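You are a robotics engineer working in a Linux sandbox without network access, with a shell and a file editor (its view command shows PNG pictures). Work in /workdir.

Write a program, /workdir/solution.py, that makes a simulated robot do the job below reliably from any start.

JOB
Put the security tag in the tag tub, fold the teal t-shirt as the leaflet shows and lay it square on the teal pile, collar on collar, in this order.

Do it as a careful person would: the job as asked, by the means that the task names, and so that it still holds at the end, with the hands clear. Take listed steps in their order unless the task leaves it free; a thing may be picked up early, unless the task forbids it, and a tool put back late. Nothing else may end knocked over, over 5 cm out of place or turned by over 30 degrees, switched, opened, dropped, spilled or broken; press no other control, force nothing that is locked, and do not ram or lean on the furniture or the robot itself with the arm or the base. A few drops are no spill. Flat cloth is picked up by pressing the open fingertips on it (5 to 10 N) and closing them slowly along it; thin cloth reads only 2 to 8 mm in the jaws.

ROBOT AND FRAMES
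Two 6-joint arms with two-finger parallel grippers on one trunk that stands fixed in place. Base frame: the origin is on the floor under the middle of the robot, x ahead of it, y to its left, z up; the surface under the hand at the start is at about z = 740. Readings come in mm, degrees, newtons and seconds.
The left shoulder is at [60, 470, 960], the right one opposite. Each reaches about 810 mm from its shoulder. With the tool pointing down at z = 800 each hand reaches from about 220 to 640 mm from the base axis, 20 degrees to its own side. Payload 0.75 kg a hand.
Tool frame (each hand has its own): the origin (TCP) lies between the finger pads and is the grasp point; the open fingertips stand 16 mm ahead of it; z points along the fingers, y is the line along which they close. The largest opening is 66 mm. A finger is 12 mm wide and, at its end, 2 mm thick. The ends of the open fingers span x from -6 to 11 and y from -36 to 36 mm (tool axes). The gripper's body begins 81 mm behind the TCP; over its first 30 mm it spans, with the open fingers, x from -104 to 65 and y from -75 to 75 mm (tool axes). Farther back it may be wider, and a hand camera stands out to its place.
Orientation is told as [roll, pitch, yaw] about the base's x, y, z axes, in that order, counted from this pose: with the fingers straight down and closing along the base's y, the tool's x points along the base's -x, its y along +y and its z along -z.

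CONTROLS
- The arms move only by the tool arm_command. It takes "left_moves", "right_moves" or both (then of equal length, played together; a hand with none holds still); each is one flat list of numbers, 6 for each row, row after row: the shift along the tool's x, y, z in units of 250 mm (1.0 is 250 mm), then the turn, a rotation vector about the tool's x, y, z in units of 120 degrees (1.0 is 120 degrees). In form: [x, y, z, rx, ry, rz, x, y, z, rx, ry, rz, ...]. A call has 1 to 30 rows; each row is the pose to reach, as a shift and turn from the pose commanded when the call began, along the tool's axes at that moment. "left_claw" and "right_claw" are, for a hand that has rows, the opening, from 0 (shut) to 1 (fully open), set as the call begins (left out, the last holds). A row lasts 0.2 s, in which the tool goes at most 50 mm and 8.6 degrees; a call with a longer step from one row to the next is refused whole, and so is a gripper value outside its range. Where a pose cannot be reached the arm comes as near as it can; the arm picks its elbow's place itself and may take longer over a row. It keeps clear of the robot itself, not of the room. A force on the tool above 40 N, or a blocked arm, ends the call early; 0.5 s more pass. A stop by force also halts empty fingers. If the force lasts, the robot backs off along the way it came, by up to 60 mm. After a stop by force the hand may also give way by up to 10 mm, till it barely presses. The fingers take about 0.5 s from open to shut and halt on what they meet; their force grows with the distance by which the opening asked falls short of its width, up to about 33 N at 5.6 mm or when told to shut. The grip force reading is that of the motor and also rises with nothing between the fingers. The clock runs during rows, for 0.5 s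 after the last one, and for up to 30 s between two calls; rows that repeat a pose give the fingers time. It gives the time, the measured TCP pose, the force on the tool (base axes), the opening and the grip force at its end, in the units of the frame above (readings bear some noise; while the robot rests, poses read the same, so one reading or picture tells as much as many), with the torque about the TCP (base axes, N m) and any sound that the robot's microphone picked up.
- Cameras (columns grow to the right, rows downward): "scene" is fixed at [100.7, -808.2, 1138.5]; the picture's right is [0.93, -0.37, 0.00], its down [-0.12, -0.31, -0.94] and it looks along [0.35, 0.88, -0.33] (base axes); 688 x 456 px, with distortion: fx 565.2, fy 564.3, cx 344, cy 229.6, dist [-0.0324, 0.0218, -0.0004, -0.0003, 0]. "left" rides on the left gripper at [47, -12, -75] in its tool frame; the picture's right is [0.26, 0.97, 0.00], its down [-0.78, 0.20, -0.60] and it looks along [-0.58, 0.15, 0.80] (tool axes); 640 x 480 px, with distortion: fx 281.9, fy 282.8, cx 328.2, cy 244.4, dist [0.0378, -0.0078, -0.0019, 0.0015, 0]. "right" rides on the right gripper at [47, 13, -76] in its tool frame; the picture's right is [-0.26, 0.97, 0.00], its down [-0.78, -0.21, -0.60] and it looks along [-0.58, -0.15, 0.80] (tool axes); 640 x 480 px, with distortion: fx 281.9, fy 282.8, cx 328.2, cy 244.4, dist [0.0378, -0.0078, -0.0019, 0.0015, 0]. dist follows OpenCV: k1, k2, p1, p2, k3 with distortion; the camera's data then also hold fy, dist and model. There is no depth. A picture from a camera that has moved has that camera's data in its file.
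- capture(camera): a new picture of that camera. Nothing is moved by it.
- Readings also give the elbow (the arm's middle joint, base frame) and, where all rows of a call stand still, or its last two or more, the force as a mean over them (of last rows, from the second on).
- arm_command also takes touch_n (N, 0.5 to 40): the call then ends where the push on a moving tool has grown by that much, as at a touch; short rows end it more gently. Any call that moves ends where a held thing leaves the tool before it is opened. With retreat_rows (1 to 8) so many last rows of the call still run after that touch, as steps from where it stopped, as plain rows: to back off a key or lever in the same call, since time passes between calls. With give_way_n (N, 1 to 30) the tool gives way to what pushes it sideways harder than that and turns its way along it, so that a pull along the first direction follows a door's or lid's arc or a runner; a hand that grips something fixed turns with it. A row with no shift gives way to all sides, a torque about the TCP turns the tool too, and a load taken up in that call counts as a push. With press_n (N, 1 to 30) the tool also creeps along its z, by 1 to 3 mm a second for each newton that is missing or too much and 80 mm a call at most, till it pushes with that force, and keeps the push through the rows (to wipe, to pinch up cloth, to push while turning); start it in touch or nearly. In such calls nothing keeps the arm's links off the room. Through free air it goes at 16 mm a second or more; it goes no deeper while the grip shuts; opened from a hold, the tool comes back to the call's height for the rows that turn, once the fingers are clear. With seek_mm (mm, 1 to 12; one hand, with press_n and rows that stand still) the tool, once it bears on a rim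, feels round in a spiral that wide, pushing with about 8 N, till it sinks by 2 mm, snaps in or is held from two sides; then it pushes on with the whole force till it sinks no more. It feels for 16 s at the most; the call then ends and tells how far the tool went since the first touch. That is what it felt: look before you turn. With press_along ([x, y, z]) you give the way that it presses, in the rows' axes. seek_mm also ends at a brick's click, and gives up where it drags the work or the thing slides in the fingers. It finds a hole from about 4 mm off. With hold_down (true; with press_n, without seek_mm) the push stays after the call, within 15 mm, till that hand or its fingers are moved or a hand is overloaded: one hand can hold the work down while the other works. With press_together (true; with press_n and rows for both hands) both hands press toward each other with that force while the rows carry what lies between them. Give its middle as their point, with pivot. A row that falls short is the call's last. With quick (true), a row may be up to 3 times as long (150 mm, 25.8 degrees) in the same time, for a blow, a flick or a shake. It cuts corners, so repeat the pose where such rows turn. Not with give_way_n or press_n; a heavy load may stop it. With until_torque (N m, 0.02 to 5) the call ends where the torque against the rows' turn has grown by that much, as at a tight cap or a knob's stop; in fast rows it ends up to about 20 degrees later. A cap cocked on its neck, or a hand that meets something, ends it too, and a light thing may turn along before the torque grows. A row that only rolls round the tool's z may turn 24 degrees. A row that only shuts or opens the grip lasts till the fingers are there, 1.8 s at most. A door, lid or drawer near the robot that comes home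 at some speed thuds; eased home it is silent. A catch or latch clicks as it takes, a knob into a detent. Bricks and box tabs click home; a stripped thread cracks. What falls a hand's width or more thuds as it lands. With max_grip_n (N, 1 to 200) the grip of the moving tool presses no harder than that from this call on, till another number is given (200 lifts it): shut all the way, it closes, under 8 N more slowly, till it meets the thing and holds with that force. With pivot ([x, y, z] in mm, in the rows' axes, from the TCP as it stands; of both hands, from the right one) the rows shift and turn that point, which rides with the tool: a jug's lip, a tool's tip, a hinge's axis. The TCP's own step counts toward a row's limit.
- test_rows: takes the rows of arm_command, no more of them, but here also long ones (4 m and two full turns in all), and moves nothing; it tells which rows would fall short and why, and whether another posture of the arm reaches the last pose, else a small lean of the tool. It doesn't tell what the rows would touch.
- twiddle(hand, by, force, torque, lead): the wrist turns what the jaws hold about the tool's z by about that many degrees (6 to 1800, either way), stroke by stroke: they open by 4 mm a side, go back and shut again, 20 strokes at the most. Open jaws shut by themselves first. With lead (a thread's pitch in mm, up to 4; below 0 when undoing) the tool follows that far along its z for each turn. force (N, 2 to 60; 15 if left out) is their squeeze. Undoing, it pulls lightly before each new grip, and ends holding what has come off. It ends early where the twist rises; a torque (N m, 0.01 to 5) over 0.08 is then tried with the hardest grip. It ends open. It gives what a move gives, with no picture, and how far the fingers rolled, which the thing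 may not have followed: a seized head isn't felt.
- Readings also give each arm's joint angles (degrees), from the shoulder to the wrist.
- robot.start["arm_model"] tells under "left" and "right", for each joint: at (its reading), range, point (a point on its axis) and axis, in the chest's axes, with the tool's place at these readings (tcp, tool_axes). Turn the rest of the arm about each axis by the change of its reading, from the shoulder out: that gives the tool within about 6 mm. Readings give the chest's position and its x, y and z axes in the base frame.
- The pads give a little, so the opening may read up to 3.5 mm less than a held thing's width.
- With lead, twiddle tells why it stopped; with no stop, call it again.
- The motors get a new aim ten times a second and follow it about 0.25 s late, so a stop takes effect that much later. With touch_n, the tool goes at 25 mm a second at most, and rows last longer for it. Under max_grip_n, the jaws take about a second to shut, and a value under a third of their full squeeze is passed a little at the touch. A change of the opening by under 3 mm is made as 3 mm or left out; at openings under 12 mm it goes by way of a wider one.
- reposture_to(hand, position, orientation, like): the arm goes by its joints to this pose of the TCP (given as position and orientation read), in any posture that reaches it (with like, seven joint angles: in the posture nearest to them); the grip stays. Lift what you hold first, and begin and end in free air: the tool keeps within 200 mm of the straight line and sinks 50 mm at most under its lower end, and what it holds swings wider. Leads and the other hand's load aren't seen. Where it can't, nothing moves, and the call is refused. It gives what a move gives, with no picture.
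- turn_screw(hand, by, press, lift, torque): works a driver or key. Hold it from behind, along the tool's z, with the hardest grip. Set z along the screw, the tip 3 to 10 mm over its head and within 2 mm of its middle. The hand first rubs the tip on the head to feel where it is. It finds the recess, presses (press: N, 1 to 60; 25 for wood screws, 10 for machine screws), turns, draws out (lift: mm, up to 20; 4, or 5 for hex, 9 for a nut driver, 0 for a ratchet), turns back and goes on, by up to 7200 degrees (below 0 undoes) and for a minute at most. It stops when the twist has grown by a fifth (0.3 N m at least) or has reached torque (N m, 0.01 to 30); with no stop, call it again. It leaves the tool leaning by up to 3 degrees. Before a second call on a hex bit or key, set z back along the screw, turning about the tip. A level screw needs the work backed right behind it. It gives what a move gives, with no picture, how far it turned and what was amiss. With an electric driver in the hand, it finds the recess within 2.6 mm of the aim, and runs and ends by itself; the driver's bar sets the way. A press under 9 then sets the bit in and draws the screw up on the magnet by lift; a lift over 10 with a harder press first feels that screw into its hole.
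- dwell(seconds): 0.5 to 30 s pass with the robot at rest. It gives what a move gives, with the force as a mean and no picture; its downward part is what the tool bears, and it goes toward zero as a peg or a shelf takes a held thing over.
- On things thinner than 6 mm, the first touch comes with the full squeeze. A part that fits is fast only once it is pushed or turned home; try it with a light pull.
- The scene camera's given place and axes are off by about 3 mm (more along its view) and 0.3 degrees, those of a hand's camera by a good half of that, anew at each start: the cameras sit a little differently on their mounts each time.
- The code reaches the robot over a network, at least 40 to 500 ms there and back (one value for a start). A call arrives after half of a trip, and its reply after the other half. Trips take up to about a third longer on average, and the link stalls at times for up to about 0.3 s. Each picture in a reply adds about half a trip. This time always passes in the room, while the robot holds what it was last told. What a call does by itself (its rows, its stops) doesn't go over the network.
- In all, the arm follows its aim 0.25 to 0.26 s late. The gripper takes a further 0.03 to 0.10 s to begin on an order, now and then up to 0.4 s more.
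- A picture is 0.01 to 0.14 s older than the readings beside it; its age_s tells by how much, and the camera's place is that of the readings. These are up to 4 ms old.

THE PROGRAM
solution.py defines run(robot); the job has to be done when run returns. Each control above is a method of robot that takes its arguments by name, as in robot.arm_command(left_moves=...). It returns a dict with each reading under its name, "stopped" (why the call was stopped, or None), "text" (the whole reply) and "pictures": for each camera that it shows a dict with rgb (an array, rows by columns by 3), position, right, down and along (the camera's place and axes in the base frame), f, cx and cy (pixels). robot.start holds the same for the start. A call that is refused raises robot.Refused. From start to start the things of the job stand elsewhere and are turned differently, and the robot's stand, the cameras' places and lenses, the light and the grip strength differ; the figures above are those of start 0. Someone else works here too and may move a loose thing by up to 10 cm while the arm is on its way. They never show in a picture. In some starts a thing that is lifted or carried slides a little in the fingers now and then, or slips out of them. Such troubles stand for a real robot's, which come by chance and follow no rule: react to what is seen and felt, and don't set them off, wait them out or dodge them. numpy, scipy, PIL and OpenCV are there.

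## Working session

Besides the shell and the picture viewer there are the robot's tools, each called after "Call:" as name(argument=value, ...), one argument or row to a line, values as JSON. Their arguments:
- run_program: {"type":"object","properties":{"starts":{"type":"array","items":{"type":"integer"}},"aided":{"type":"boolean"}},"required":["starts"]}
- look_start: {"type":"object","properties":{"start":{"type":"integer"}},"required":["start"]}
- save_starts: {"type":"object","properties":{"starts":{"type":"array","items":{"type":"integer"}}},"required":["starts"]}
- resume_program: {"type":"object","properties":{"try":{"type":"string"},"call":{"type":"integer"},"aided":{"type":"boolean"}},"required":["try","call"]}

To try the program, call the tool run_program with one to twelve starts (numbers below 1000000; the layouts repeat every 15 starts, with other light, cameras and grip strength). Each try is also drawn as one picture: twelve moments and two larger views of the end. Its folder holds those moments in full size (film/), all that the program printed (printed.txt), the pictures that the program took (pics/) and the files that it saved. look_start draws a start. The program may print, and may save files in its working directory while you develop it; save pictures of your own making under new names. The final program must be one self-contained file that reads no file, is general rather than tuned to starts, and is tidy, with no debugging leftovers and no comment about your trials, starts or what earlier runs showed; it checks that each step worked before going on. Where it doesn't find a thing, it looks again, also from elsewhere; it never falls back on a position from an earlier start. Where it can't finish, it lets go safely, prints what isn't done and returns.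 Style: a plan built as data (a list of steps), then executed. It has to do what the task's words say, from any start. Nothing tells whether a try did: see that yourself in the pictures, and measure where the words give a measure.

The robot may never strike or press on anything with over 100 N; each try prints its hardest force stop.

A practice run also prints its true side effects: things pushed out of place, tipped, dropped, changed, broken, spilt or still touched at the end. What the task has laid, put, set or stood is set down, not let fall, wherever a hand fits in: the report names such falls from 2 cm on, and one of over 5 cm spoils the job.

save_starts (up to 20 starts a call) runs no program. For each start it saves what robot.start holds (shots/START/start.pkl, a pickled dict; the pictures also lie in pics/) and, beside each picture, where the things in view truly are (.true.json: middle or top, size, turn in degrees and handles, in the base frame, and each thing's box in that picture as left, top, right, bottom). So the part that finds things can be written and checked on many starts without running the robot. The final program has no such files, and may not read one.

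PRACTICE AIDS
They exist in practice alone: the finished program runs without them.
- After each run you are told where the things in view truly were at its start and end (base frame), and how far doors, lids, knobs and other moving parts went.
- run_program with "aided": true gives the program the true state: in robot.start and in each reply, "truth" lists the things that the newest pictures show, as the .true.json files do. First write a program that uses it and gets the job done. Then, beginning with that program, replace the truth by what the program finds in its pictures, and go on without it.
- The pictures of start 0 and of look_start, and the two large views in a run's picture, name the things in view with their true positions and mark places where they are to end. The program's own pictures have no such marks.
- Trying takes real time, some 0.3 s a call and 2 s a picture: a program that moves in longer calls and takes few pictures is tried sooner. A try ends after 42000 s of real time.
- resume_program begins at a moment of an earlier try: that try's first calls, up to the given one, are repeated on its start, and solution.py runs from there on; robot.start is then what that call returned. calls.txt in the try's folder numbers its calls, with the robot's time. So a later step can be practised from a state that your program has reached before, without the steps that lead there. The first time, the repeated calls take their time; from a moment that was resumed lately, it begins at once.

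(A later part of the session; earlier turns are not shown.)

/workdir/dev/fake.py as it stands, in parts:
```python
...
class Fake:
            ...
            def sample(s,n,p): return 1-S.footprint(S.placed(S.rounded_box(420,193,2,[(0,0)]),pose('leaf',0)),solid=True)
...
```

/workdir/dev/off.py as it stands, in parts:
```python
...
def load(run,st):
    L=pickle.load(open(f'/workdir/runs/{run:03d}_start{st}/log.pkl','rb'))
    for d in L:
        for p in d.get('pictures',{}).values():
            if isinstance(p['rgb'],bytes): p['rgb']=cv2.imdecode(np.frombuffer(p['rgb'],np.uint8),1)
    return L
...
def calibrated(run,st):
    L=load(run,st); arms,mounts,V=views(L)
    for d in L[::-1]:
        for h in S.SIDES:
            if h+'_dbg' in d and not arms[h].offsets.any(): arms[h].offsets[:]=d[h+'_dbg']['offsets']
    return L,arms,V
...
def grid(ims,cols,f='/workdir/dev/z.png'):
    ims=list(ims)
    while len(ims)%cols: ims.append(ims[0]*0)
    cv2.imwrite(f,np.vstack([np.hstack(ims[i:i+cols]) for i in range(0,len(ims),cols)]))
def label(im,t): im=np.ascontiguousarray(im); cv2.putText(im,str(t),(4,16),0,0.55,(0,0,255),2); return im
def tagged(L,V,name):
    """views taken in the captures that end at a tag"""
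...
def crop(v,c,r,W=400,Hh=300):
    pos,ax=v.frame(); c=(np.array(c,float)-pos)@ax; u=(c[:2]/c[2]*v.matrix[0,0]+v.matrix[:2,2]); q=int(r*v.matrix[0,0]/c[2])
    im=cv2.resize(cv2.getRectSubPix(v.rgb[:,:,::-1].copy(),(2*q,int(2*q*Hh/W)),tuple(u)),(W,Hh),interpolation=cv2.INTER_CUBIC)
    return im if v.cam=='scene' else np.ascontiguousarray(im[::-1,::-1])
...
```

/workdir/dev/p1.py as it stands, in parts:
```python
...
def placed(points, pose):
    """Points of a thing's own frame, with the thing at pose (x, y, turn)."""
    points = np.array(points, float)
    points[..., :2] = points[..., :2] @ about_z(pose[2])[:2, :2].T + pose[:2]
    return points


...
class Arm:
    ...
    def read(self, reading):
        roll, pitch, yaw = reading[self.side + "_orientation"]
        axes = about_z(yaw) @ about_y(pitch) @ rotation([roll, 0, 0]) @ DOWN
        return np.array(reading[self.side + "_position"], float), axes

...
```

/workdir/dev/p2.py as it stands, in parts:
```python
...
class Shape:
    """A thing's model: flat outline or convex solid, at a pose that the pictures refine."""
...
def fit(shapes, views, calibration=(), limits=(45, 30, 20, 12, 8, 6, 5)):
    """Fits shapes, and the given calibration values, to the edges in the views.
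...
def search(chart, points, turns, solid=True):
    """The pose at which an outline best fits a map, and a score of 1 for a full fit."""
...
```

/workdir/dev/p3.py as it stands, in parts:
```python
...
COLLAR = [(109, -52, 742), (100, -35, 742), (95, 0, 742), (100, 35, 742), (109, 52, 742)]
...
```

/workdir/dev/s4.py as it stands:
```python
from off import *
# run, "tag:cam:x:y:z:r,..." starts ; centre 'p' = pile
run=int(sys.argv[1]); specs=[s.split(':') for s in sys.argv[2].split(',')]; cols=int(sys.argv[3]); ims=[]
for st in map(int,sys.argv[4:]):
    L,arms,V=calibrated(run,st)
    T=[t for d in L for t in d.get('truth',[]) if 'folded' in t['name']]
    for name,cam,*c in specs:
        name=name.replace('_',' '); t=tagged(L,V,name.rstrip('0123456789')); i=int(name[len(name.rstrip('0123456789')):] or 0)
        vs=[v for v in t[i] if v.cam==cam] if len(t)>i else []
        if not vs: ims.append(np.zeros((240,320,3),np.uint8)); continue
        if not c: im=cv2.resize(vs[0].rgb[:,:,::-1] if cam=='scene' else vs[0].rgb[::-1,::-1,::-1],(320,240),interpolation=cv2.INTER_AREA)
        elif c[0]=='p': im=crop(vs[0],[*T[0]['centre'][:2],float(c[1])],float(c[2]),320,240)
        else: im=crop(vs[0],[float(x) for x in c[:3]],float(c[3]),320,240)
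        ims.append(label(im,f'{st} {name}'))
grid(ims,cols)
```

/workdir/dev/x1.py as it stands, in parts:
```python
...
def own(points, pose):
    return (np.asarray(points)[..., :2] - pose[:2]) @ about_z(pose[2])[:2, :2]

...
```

View /workdir/dev/z.png

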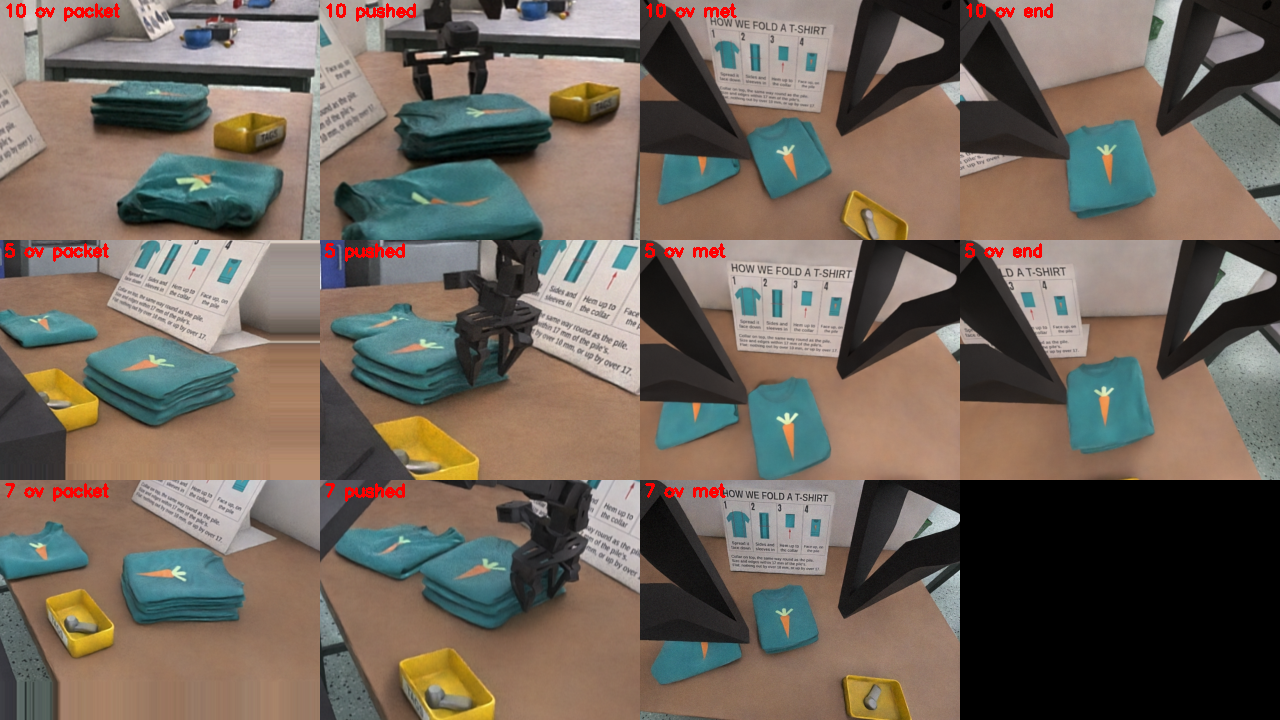

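```bash
cd /workdir/runs && for s in 0 2 5 8 10; do echo == $s; awk '/   strip/{f=1} /#### ov packet/{f=0} f' 014_start$s/notes.txt | grep -E " t=" | sed -E 's/ t=[0-9.]+ w=[0-9]+//; s/ gf=.*//; s/ F=\[[^]]*\]//' | sed -n '5,16p' | paste - - | cut -c1-190; done
cd /workdir/dev; cat > t20.py <<'E'
from off import *
HEM=[(-250,0,745),(-335,0,745),(-335,-150,745)]
ims=[]
for st in (0,1,2,3,4,5,6,7,8,9,10,13):
    L,arms,V=calibrated(14,st); T={}
    for d in L:
        for t in d.get('truth',[]):
            if 'own_corners' in t: c=t
        for n in d.get('tags',[]): T[n]=np.array(c['own_corners'][:2])[:,:2]
    N=open(f'/workdir/runs/014_start{st}/notes.txt').read(); import re
    P=np.array(re.search(r'strip \[([^\]]*)\]',N).group(1).split(),float)
    print(st,[str(S.own(T[n],P).ravel().round()) for n in ('ov strip','chest up','chest half','ov packet')])
    v=[v for v in tagged(L,V,'chest up')[0] if v.cam=='right'][0]; v.masks['rgb']=v.rgb[:,:,::-1].copy()
    X,Y=np.meshgrid(np.arange(150,-150,-1.),np.arange(-30,280,1.),indexing='ij')
    im=np.ascontiguousarray(v.sample('rgb',S.placed(np.dstack([Y,X,np.full_like(X,746)]),P)).astype(np.uint8))
    for c in S.own(T['chest up'],P): cv2.circle(im,(int(c[0]+30),int(150-c[1])),2,(255,0,255),-1)
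    for y in (-92,92): cv2.line(im,(0,150-y),(310,150-y),(0,0,255),1)
    ims.append(label(im,st))
grid(ims,4)
E
python3 t20.py
```

```text
== 0
 77 l n=4 at=[ 265.1  -73.2  746.7 -185.3   -6.4   -1.1] miss=[ -2.5   4.8 -11.6] g=44.0	 77 r n=4 at=[422.6 -84.1 744.5  -4.9 -14.6   0.4] miss=[-2.6 -2.8 -7.9] g=43.7
 80 l n=1 at=[ 265.4  -75.4  746.1 -185.4   -6.5   -1.5] miss=[ -2.7   6.9 -10.9] g=2.6	 80 r n=1 at=[421.6 -80.3 743.9  -4.5 -14.4   0.9] miss=[-1.6 -6.5 -7.4] g=3.9
 81 l n=2 at=[ 262.7  -69.7  755.9 -185.3   -7.    -0.2] miss=[-0.1  1.4  4.1] g=2.5	 81 r n=2 at=[417.6 -85.4 755.   -4.8 -15.5  -0.5] miss=[ 2.2 -1.8  5. ] g=3.9
 82 l n=25 at=[ 258.8 -141.3  941.9 -185.1   -6.5  -24.4] miss=[-2.3  5.3 -1.8] g=2.5	 82 r n=25 at=[ 415.8 -153.1  941.3   -5.   -14.8    0.4] miss=[-2.  -1.5 -1.3] g=3.9
 86 l n=16 at=[ 268.6  -13.9  831.9 -185.    -6.8   -0.5] miss=[-0.9  2.4  3.1] g=2.5	 86 r n=16 at=[427.8 -27.7 836.9  -5.1 -14.5   8.2] miss=[-2.6 -2.6 -1.9] g=3.9
 89 l n=8 at=[ 274.1   54.9  770.1 -184.8   -6.9   -0.8] miss=[-0.   3.3 -2. ] g=2.5	 89 r n=8 at=[430.7  42.7 769.5  -4.4 -14.9  27.5] miss=[ 0.8 -3.3 -1.5] g=3.9
== 2
 77 l n=3 at=[ 256.3  -89.8  748.3 -186.8   -5.9   -3.3] miss=[ -3.    6.8 -13.3] g=44.2	 77 r n=3 at=[ 378.  -102.4  744.8   -7.   -14.5    0.6] miss=[-1.7 -2.5 -7.1] g=43.4
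 80 l n=1 at=[ 256.6  -90.8  747.6 -186.8   -5.9   -3.6] miss=[ -3.2   7.7 -12.5] g=2.2	 80 r n=1 at=[ 378.2 -100.1  744.8   -7.   -14.3    1.1] miss=[-1.9 -4.7 -7.2] g=2.9
 81 l n=2 at=[ 255.1  -86.4  762.2 -186.9   -6.6   -1.5] miss=[-1.9  3.5 -2.1] g=2.2	 81 r n=2 at=[ 375.6 -104.4  755.9   -7.   -15.1   -0.1] miss=[ 0.5 -0.8  4.1] g=2.7
 82 l n=25 at=[ 248.8 -155.9  945.2 -186.8   -6.3  -27.3] miss=[-4.1  5.6 -5. ] g=2.1	 82 r n=25 at=[ 372.6 -170.6  942.4   -7.2  -14.4    0.6] miss=[-4.8 -1.8 -2.5] g=2.7
 86 l n=15 at=[ 261.8  -24.1  838.  -186.7   -6.8   -1.1] miss=[-0.6  4.9 -2.9] g=2.1	 86 r n=15 at=[387.  -38.7 837.   -7.1 -14.2   0.6] miss=[-2.7 -2.5 -2.1] g=2.7
 89 l n=7 at=[ 271.1   45.6  772.9 -187.    -6.6   -1. ] miss=[-1.1  4.7 -4.8] g=2.1	 89 r n=7 at=[396.6  32.4 771.8  -6.8 -14.   14. ] miss=[-3.4 -4.1 -3.8] g=2.7
== 5
 78 l n=3 at=[ 276.   -82.3  744.1 -182.6   -5.7   -2.6] miss=[-3.3  3.2 -9.5] g=48.2	 78 r n=3 at=[428.9 -83.1 742.6  -2.7 -14.6   0.6] miss=[-0.4 -3.8 -6.3] g=47.5
 81 l n=1 at=[ 275.8  -83.7  744.1 -182.6   -5.8   -2.9] miss=[-3.1  4.5 -9.5] g=3.6	 81 r n=1 at=[428.8 -78.9 742.7  -2.3 -14.3   1.3] miss=[-0.3 -7.8 -6.6] g=4.1
 82 l n=2 at=[ 275.2  -81.8  765.  -182.5   -6.2   -1.7] miss=[-2.6  2.8 -5.1] g=3.6	 82 r n=2 at=[425.3 -83.8 756.9  -2.5 -15.1   0.2] miss=[ 3.1 -3.2  3.1] g=4.1
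 83 l n=25 at=[ 272.6 -148.5  942.2 -182.3   -6.6  -27.4] miss=[-3.2  1.6 -2.3] g=3.6	 83 r n=25 at=[ 427.7 -153.5  941.6   -2.7  -14.7    0.5] miss=[-2.6 -1.3 -1.7] g=4.1
 87 l n=15 at=[ 276.4  -42.6  835.3 -182.2   -6.9    0.1] miss=[-2.   0.5 -0.3] g=3.6	 87 r n=15 at=[432.4 -48.4 837.9  -2.5 -14.7   4.4] miss=[-2.2 -1.6 -3. ] g=4.1
 90 l n=8 at=[ 280.4   27.3  770.4 -182.2   -7.1    0. ] miss=[-2.7  0.6 -2.3] g=3.6	 90 r n=8 at=[435.4  22.2 770.2  -2.5 -14.5  22. ] miss=[-1.7 -2.3 -2.3] g=3.9
== 8
 77 l n=4 at=[ 276.3  -71.8  743.  -183.9   -6.5   -0.7] miss=[-1.6  3.7 -8. ] g=44.0	 77 r n=4 at=[426.5 -84.9 742.5  -3.4 -14.9   0.5] miss=[-0.7 -3.9 -6. ] g=44.0
 80 l n=1 at=[ 276.6  -75.   742.8 -184.    -6.3   -1.4] miss=[-1.7  6.7 -7.8] g=3.6	 80 r n=1 at=[427.4 -83.3 742.3  -3.4 -14.7   0.9] miss=[-1.6 -5.4 -5.8] g=6.7
 81 l n=2 at=[ 274.1  -70.7  757.2 -183.9   -6.9   -0.3] miss=[0.6 2.6 2.8] g=3.5	 81 r n=2 at=[424.6 -86.5 757.4  -3.3 -15.3   0.2] miss=[ 1.  -2.4  2.6] g=6.2
 82 l n=25 at=[ 273.5 -138.6  940.6 -183.8   -6.6  -25.6] miss=[-3.3  2.6 -0.6] g=3.5	 82 r n=25 at=[ 426.7 -156.8  944.2   -3.8  -14.5    0.7] miss=[-5.4  0.2 -4.2] g=6.2
 86 l n=15 at=[ 278.   -29.5  832.1 -183.8   -7.1   -0.2] miss=[-0.6  1.2  2.9] g=3.5	 86 r n=15 at=[432.8 -47.3 838.8  -3.8 -14.8   4.7] miss=[-4.3 -1.7 -3.8] g=6.2
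 89 l n=7 at=[ 283.5   38.6  768.6 -183.6   -7.    -0.5] miss=[-1.4  3.  -0.5] g=3.5	 89 r n=7 at=[434.9  20.2 769.9  -3.9 -14.8  22.5] miss=[-1.8  0.6 -1.9] g=6.2
== 10
 78 l n=3 at=[ 273.6  -66.7  746.7 -182.4   -6.5   -0.8] miss=[ -3.8   3.5 -11.4] g=48.5	 78 r n=3 at=[425.9 -79.1 742.6  -2.5 -14.7   0.3] miss=[-1.6 -1.8 -6.2] g=47.6
 81 l n=1 at=[ 274.3  -70.4  746.4 -182.4   -6.3   -1.6] miss=[ -4.5   7.  -11.1] g=4.7	 81 r n=1 at=[425.  -76.  742.5  -2.2 -14.6   0.6] miss=[-0.7 -4.8 -6.1] g=4.6
 82 l n=2 at=[ 270.7  -63.   753.6 -182.3   -7.3    0.4] miss=[-1.2  0.2  6.4] g=4.4	 82 r n=2 at=[419.9 -80.8 754.6  -2.5 -15.8  -0.5] miss=[ 4.  -0.5  5.4] g=4.4
 83 l n=25 at=[ 270.1 -136.2  942.6 -182.4   -6.5  -24.1] miss=[-3.5  5.3 -2.5] g=4.4	 83 r n=25 at=[ 421.6 -148.3  944.7   -2.6  -14.8    0.6] miss=[-0.5 -0.5 -4.8] g=4.3
 87 l n=14 at=[ 273.3  -30.   834.2 -182.5   -7.    -0.4] miss=[-2.   3.4  0.8] g=4.3	 87 r n=14 at=[427.  -42.7 839.9  -2.5 -14.7   4.8] miss=[-1.1 -1.9 -4.9] g=4.3
 90 l n=8 at=[ 276.4   38.3  770.3 -182.4   -6.9   -0.8] miss=[-1.9  4.9 -2.2] g=4.4	 90 r n=8 at=[430.8  27.7 772.   -2.3 -14.5  22.6] miss=[-1.7 -2.4 -3.9] g=4.3
0 ['[-204.  -28. -201.   26.]', '[ 77. -19.  78.  28.]', '[ 77. -19.  79.  28.]', '[ 69. -15.  72.  26.]']
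1 ['[-198.  -34. -205.   30.]', '[ 78. -43.  69.  19.]', '[ 78. -43.  69.  19.]', '[ 41. -44.  49.  20.]']
2 ['[-196.  -32. -218.   49.]', '[ 89. -28.  67.  56.]', '[ 90. -27.  67.  56.]', '[ 74. -26.  51.  56.]']
3 ['[-195.  -29. -203.   45.]', '[ 77. -23.  75.  47.]', '[ 77. -23.  75.  46.]', '[ 66. -18.  69.  38.]']
4 ['[-202.  -39. -200.   27.]', '[ 88. -29.  97.  39.]', '[ 89. -29.  97.  39.]', '[ 62. -23.  81.  40.]']
5 ['[-196.  -10. -204.   36.]', '[97. 15. 89. 59.]', '[97. 16. 89. 57.]', '[86. 13. 78. 56.]']
6 ['[-191.  -21. -207.   50.]', '[ 97. -19.  82.  51.]', '[ 97. -20.  82.  51.]', '[ 55. -14.  50.  53.]']
7 ['[-201.  -20. -200.   27.]', '[ 70. -14.  73.  33.]', '[ 70. -14.  73.  33.]', '[ 64. -15.  65.  21.]']
8 ['[-198.  -31. -201.   31.]', '[97. -9. 95. 48.]', '[97. -8. 95. 46.]', '[85. -5. 91. 45.]']
9 ['[-199.  -36. -201.   33.]', '[106. -15. 107.  51.]', '[106. -15. 106.  50.]', '[ 84. -11.  87.  49.]']
10 ['[-190.  -34. -199.   30.]', '[ 97. -31.  89.  27.]', '[ 98. -32.  89.  27.]', '[ 87. -27.  82.  24.]']
13 ['[-189.  -21. -195.   48.]', '[ 99. -10.  96.  60.]', '[99. -9. 96. 60.]', '[87. -7. 85. 55.]']
```

View /workdir/dev/z.png

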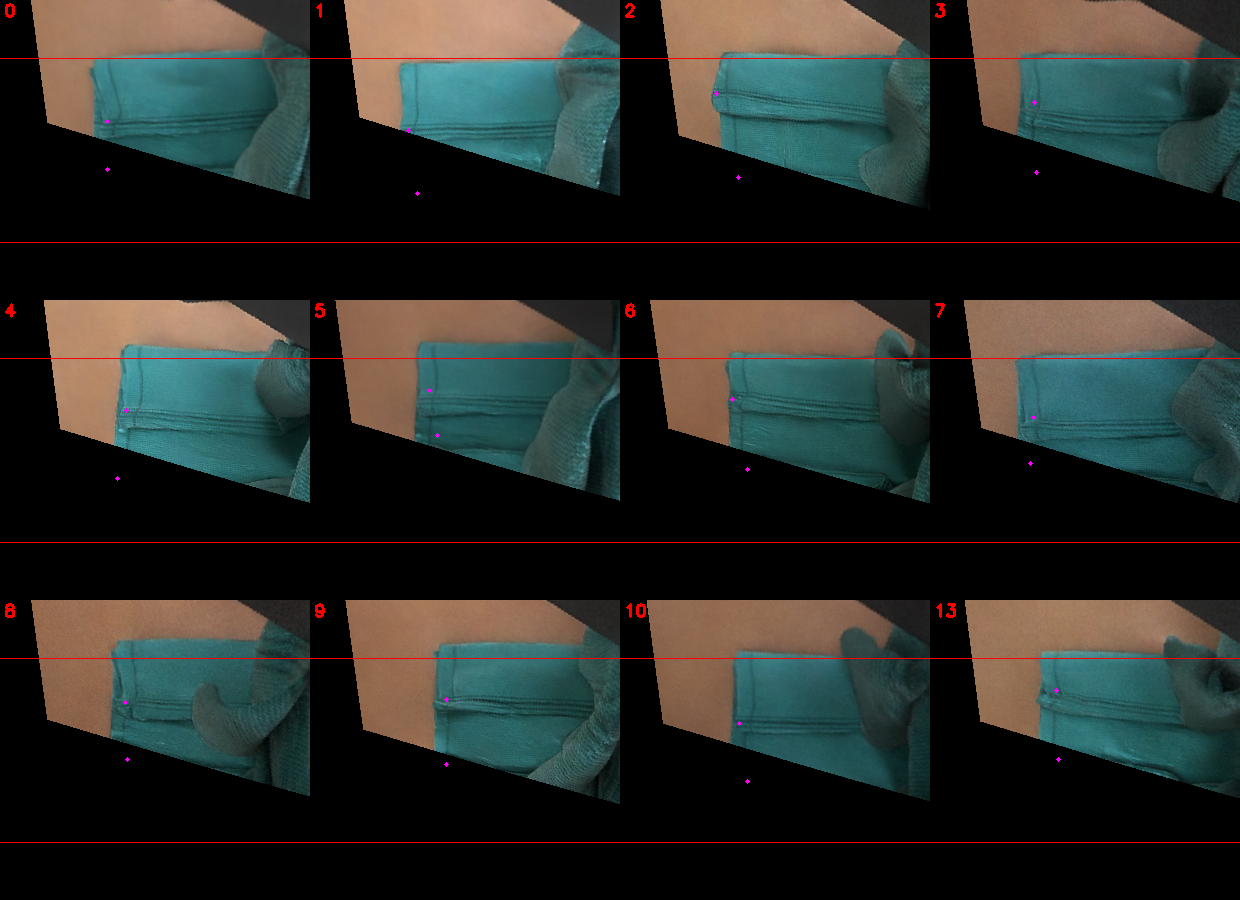

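```bash
cd /workdir/dev && python3 s4.py 014 laid:left,laid:right,laid:scene:400:100:760:330,near_down:scene:400:100:760:330 4 0 2 4; cat > t21.py <<'E'
from off import *
import re
for st in (0,1,2,3,4,5,6,7,8,9,10,13):
    L,arms,V=calibrated(14,st)
    N=open(f'/workdir/runs/014_start{st}/notes.txt').read()
    P=np.array(re.search(r'half \[([^\]]*)\]',N).group(1).split(),float)
    vs=tagged(L,V,'laid')[0]; out=[]
    for cams in (('right','left'),('right',),('scene',)):
        s=S.Shape('teal',S.COLLAR[3:]+S.OPEN_SIDE+[(-335,40,742)],np.array([342,-10,-92.]),False); S.fit([s],[v for v in vs if v.cam in cams],limits=(45,30,20,12,8,5))
        out.append(f'{s.pose-P} {s.support}')
    print(st,P,*out)
E
python3 t21.py
```

```text
0 [334.2  -9.  -94.2] [11.  -0.2  0.5] 48 [19.1 11.8  0.9] 11 [20.2  9.7  3.3] 50
1 [342.2 -13.3 -93.4] [ 6.  -2.5  0.5] 61 [30.5  2.7  3.9] 16 [ 15.3 -14.1   0.5] 32
2 [342.4  -9.5 -87.5] [ 6.4 -6.8  1.2] 86 [9.9 4.8 0. ] 21 [ 5.1 17.7 -0.3] 46
3 [333.3 -17.3 -94.9] [18.1  6.   0.5] 57 [13.4 -6.4  6. ] 13 [16.7  1.3  1.5] 55
4 [353.6 -11.  -95. ] [13.6 -6.6  0.8] 51 [24.5  2.3  3.7] 14 [11.8 -0.9  0.3] 46
5 [335.5  -8.  -92.8] [17.8  1.4  1.7] 60 [16.4 -6.2  5.4] 15 [17.9  4.2  2. ] 50
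6 [336.8  -5.7 -90.2] [-5.9  5.8 -2.8] 77 [-3.1  3.2 -3.1] 22 [ 7.7 19.2  0.7] 52
7 [340.2  -8.1 -95.7] [17.6  1.8  0.4] 39 [ 13.1 -17.9   7.4] 12 [10.3 -4.1  2.7] 57
8 [341.8  -6.2 -93.5] [12.6 -2.5  0.2] 54 [15.2 10.   0.2] 14 [3.  7.8 2. ] 61
9 [348.6  -4.3 -92.4] [11.7 -4.3  1.8] 61 [10.7  0.   0.3] 10 [ 5.2 -4.7  2.4] 15
10 [342.7  -8.  -91.4] [ 0.   1.6 -2.2] 63 [22.9 -0.7  2.7] 20 [ 14.9 -16.1   3. ] 66
13 [343.8  -9.9 -87.3] [10.9 -2.3  1.5] 81 [7.4 3.8 0.1] 19 [ 8.6 12.6  0.2] 34
```

View /workdir/dev/z.png

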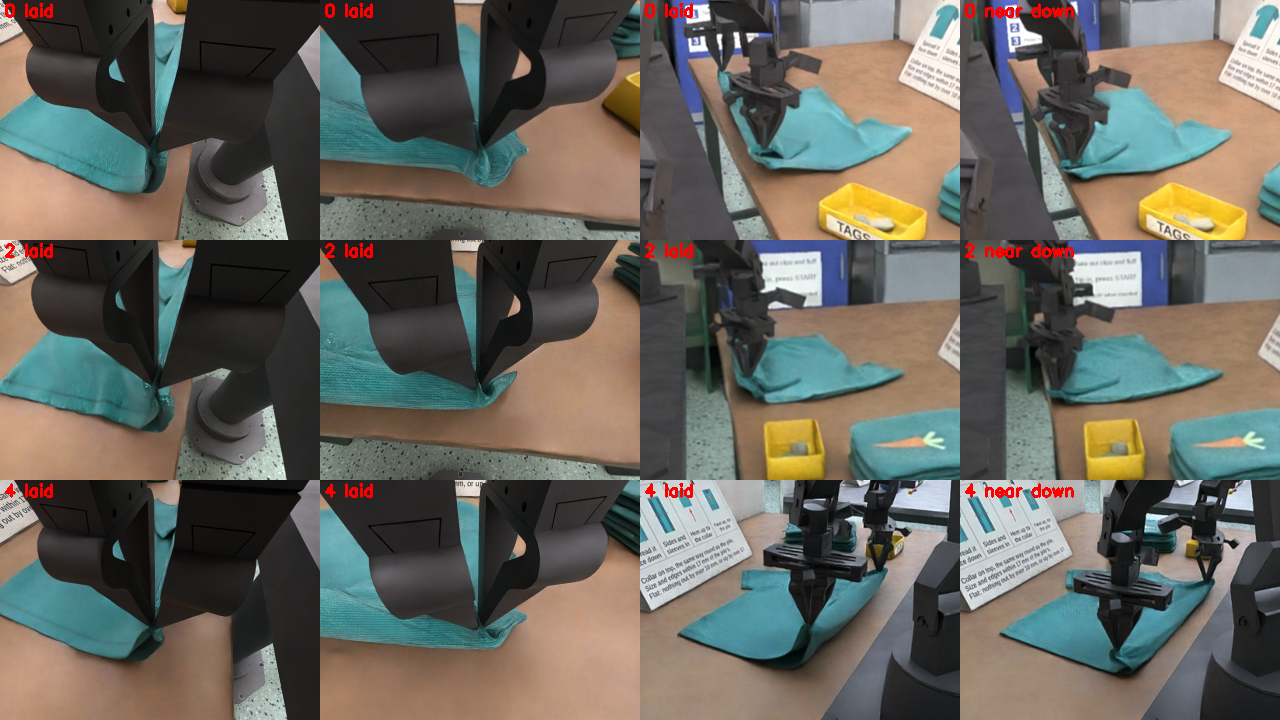

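```bash
cd /workdir/dev && python3 - <<'E'
from off import *
ims=[]
for st in (1,4,5,6,9,13):
    L,arms,V=calibrated(14,st)
    T=[t for d in L for t in d.get('truth',[]) if 'folded' in t['name']][-1]
    for name,cam in (('side','right'),('ov end','scene')):
        v=[v for v in tagged(L,V,name)[0] if v.cam==cam][0]
        ims.append(label(crop(v,[*T['centre'][:2],795],170,400,260),st))
grid(ims,4)
E
python3 - <<'E'
import json
for s in range(15):
    T=json.load(open(f'/workdir/shots/{s}/pics/000_scene.true.json'))['things']
    print(s,[(t['name'][:8],[round(x) for x in t['centre'][:2]],t.get('yaw')) for t in T if t['name'] in('security tag','tag tub','folding leaflet') and 'centre' in t])
E
```

```text
0 [('security', [411, 321], -129.0), ('tag tub', [371, -288], -61.0)]
1 [('security', [270, 297], 86.0), ('tag tub', [343, -331], -99.0), ('folding ', [762, -4], -89.0)]
2 [('security', [474, 412], 11.0), ('tag tub', [327, -330], -95.0)]
3 [('security', [327, 425], 36.0), ('tag tub', [269, -329], -92.0)]
4 [('security', [333, 396], -28.0), ('tag tub', [350, -366], -90.0)]
5 [('security', [388, 349], -172.0), ('tag tub', [242, -412], -84.0), ('folding ', [738, -92], -89.0)]
6 [('security', [329, 346], -101.0), ('tag tub', [282, -323], -103.0)]
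7 [('security', [335, 352], 105.0), ('tag tub', [326, -330], -89.0)]
8 [('security', [323, 376], -35.0), ('tag tub', [300, -336], -99.0)]
9 [('security', [346, 301], -79.0), ('tag tub', [260, -351], -85.0)]
10 [('security', [419, 319], -7.0), ('tag tub', [305, -334], -117.0)]
11 [('security', [233, 430], 63.0), ('tag tub', [236, -293], -90.0)]
12 [('security', [410, 323], 26.0), ('tag tub', [264, -344], -95.0)]
13 [('security', [369, 287], -70.0), ('tag tub', [227, -449], -94.0), ('folding ', [766, 49], -94.0)]
14 [('security', [354, 405], -120.0), ('folding ', [742, 157], -97.0), ('tag tub', [256, -289], -67.0)]
```

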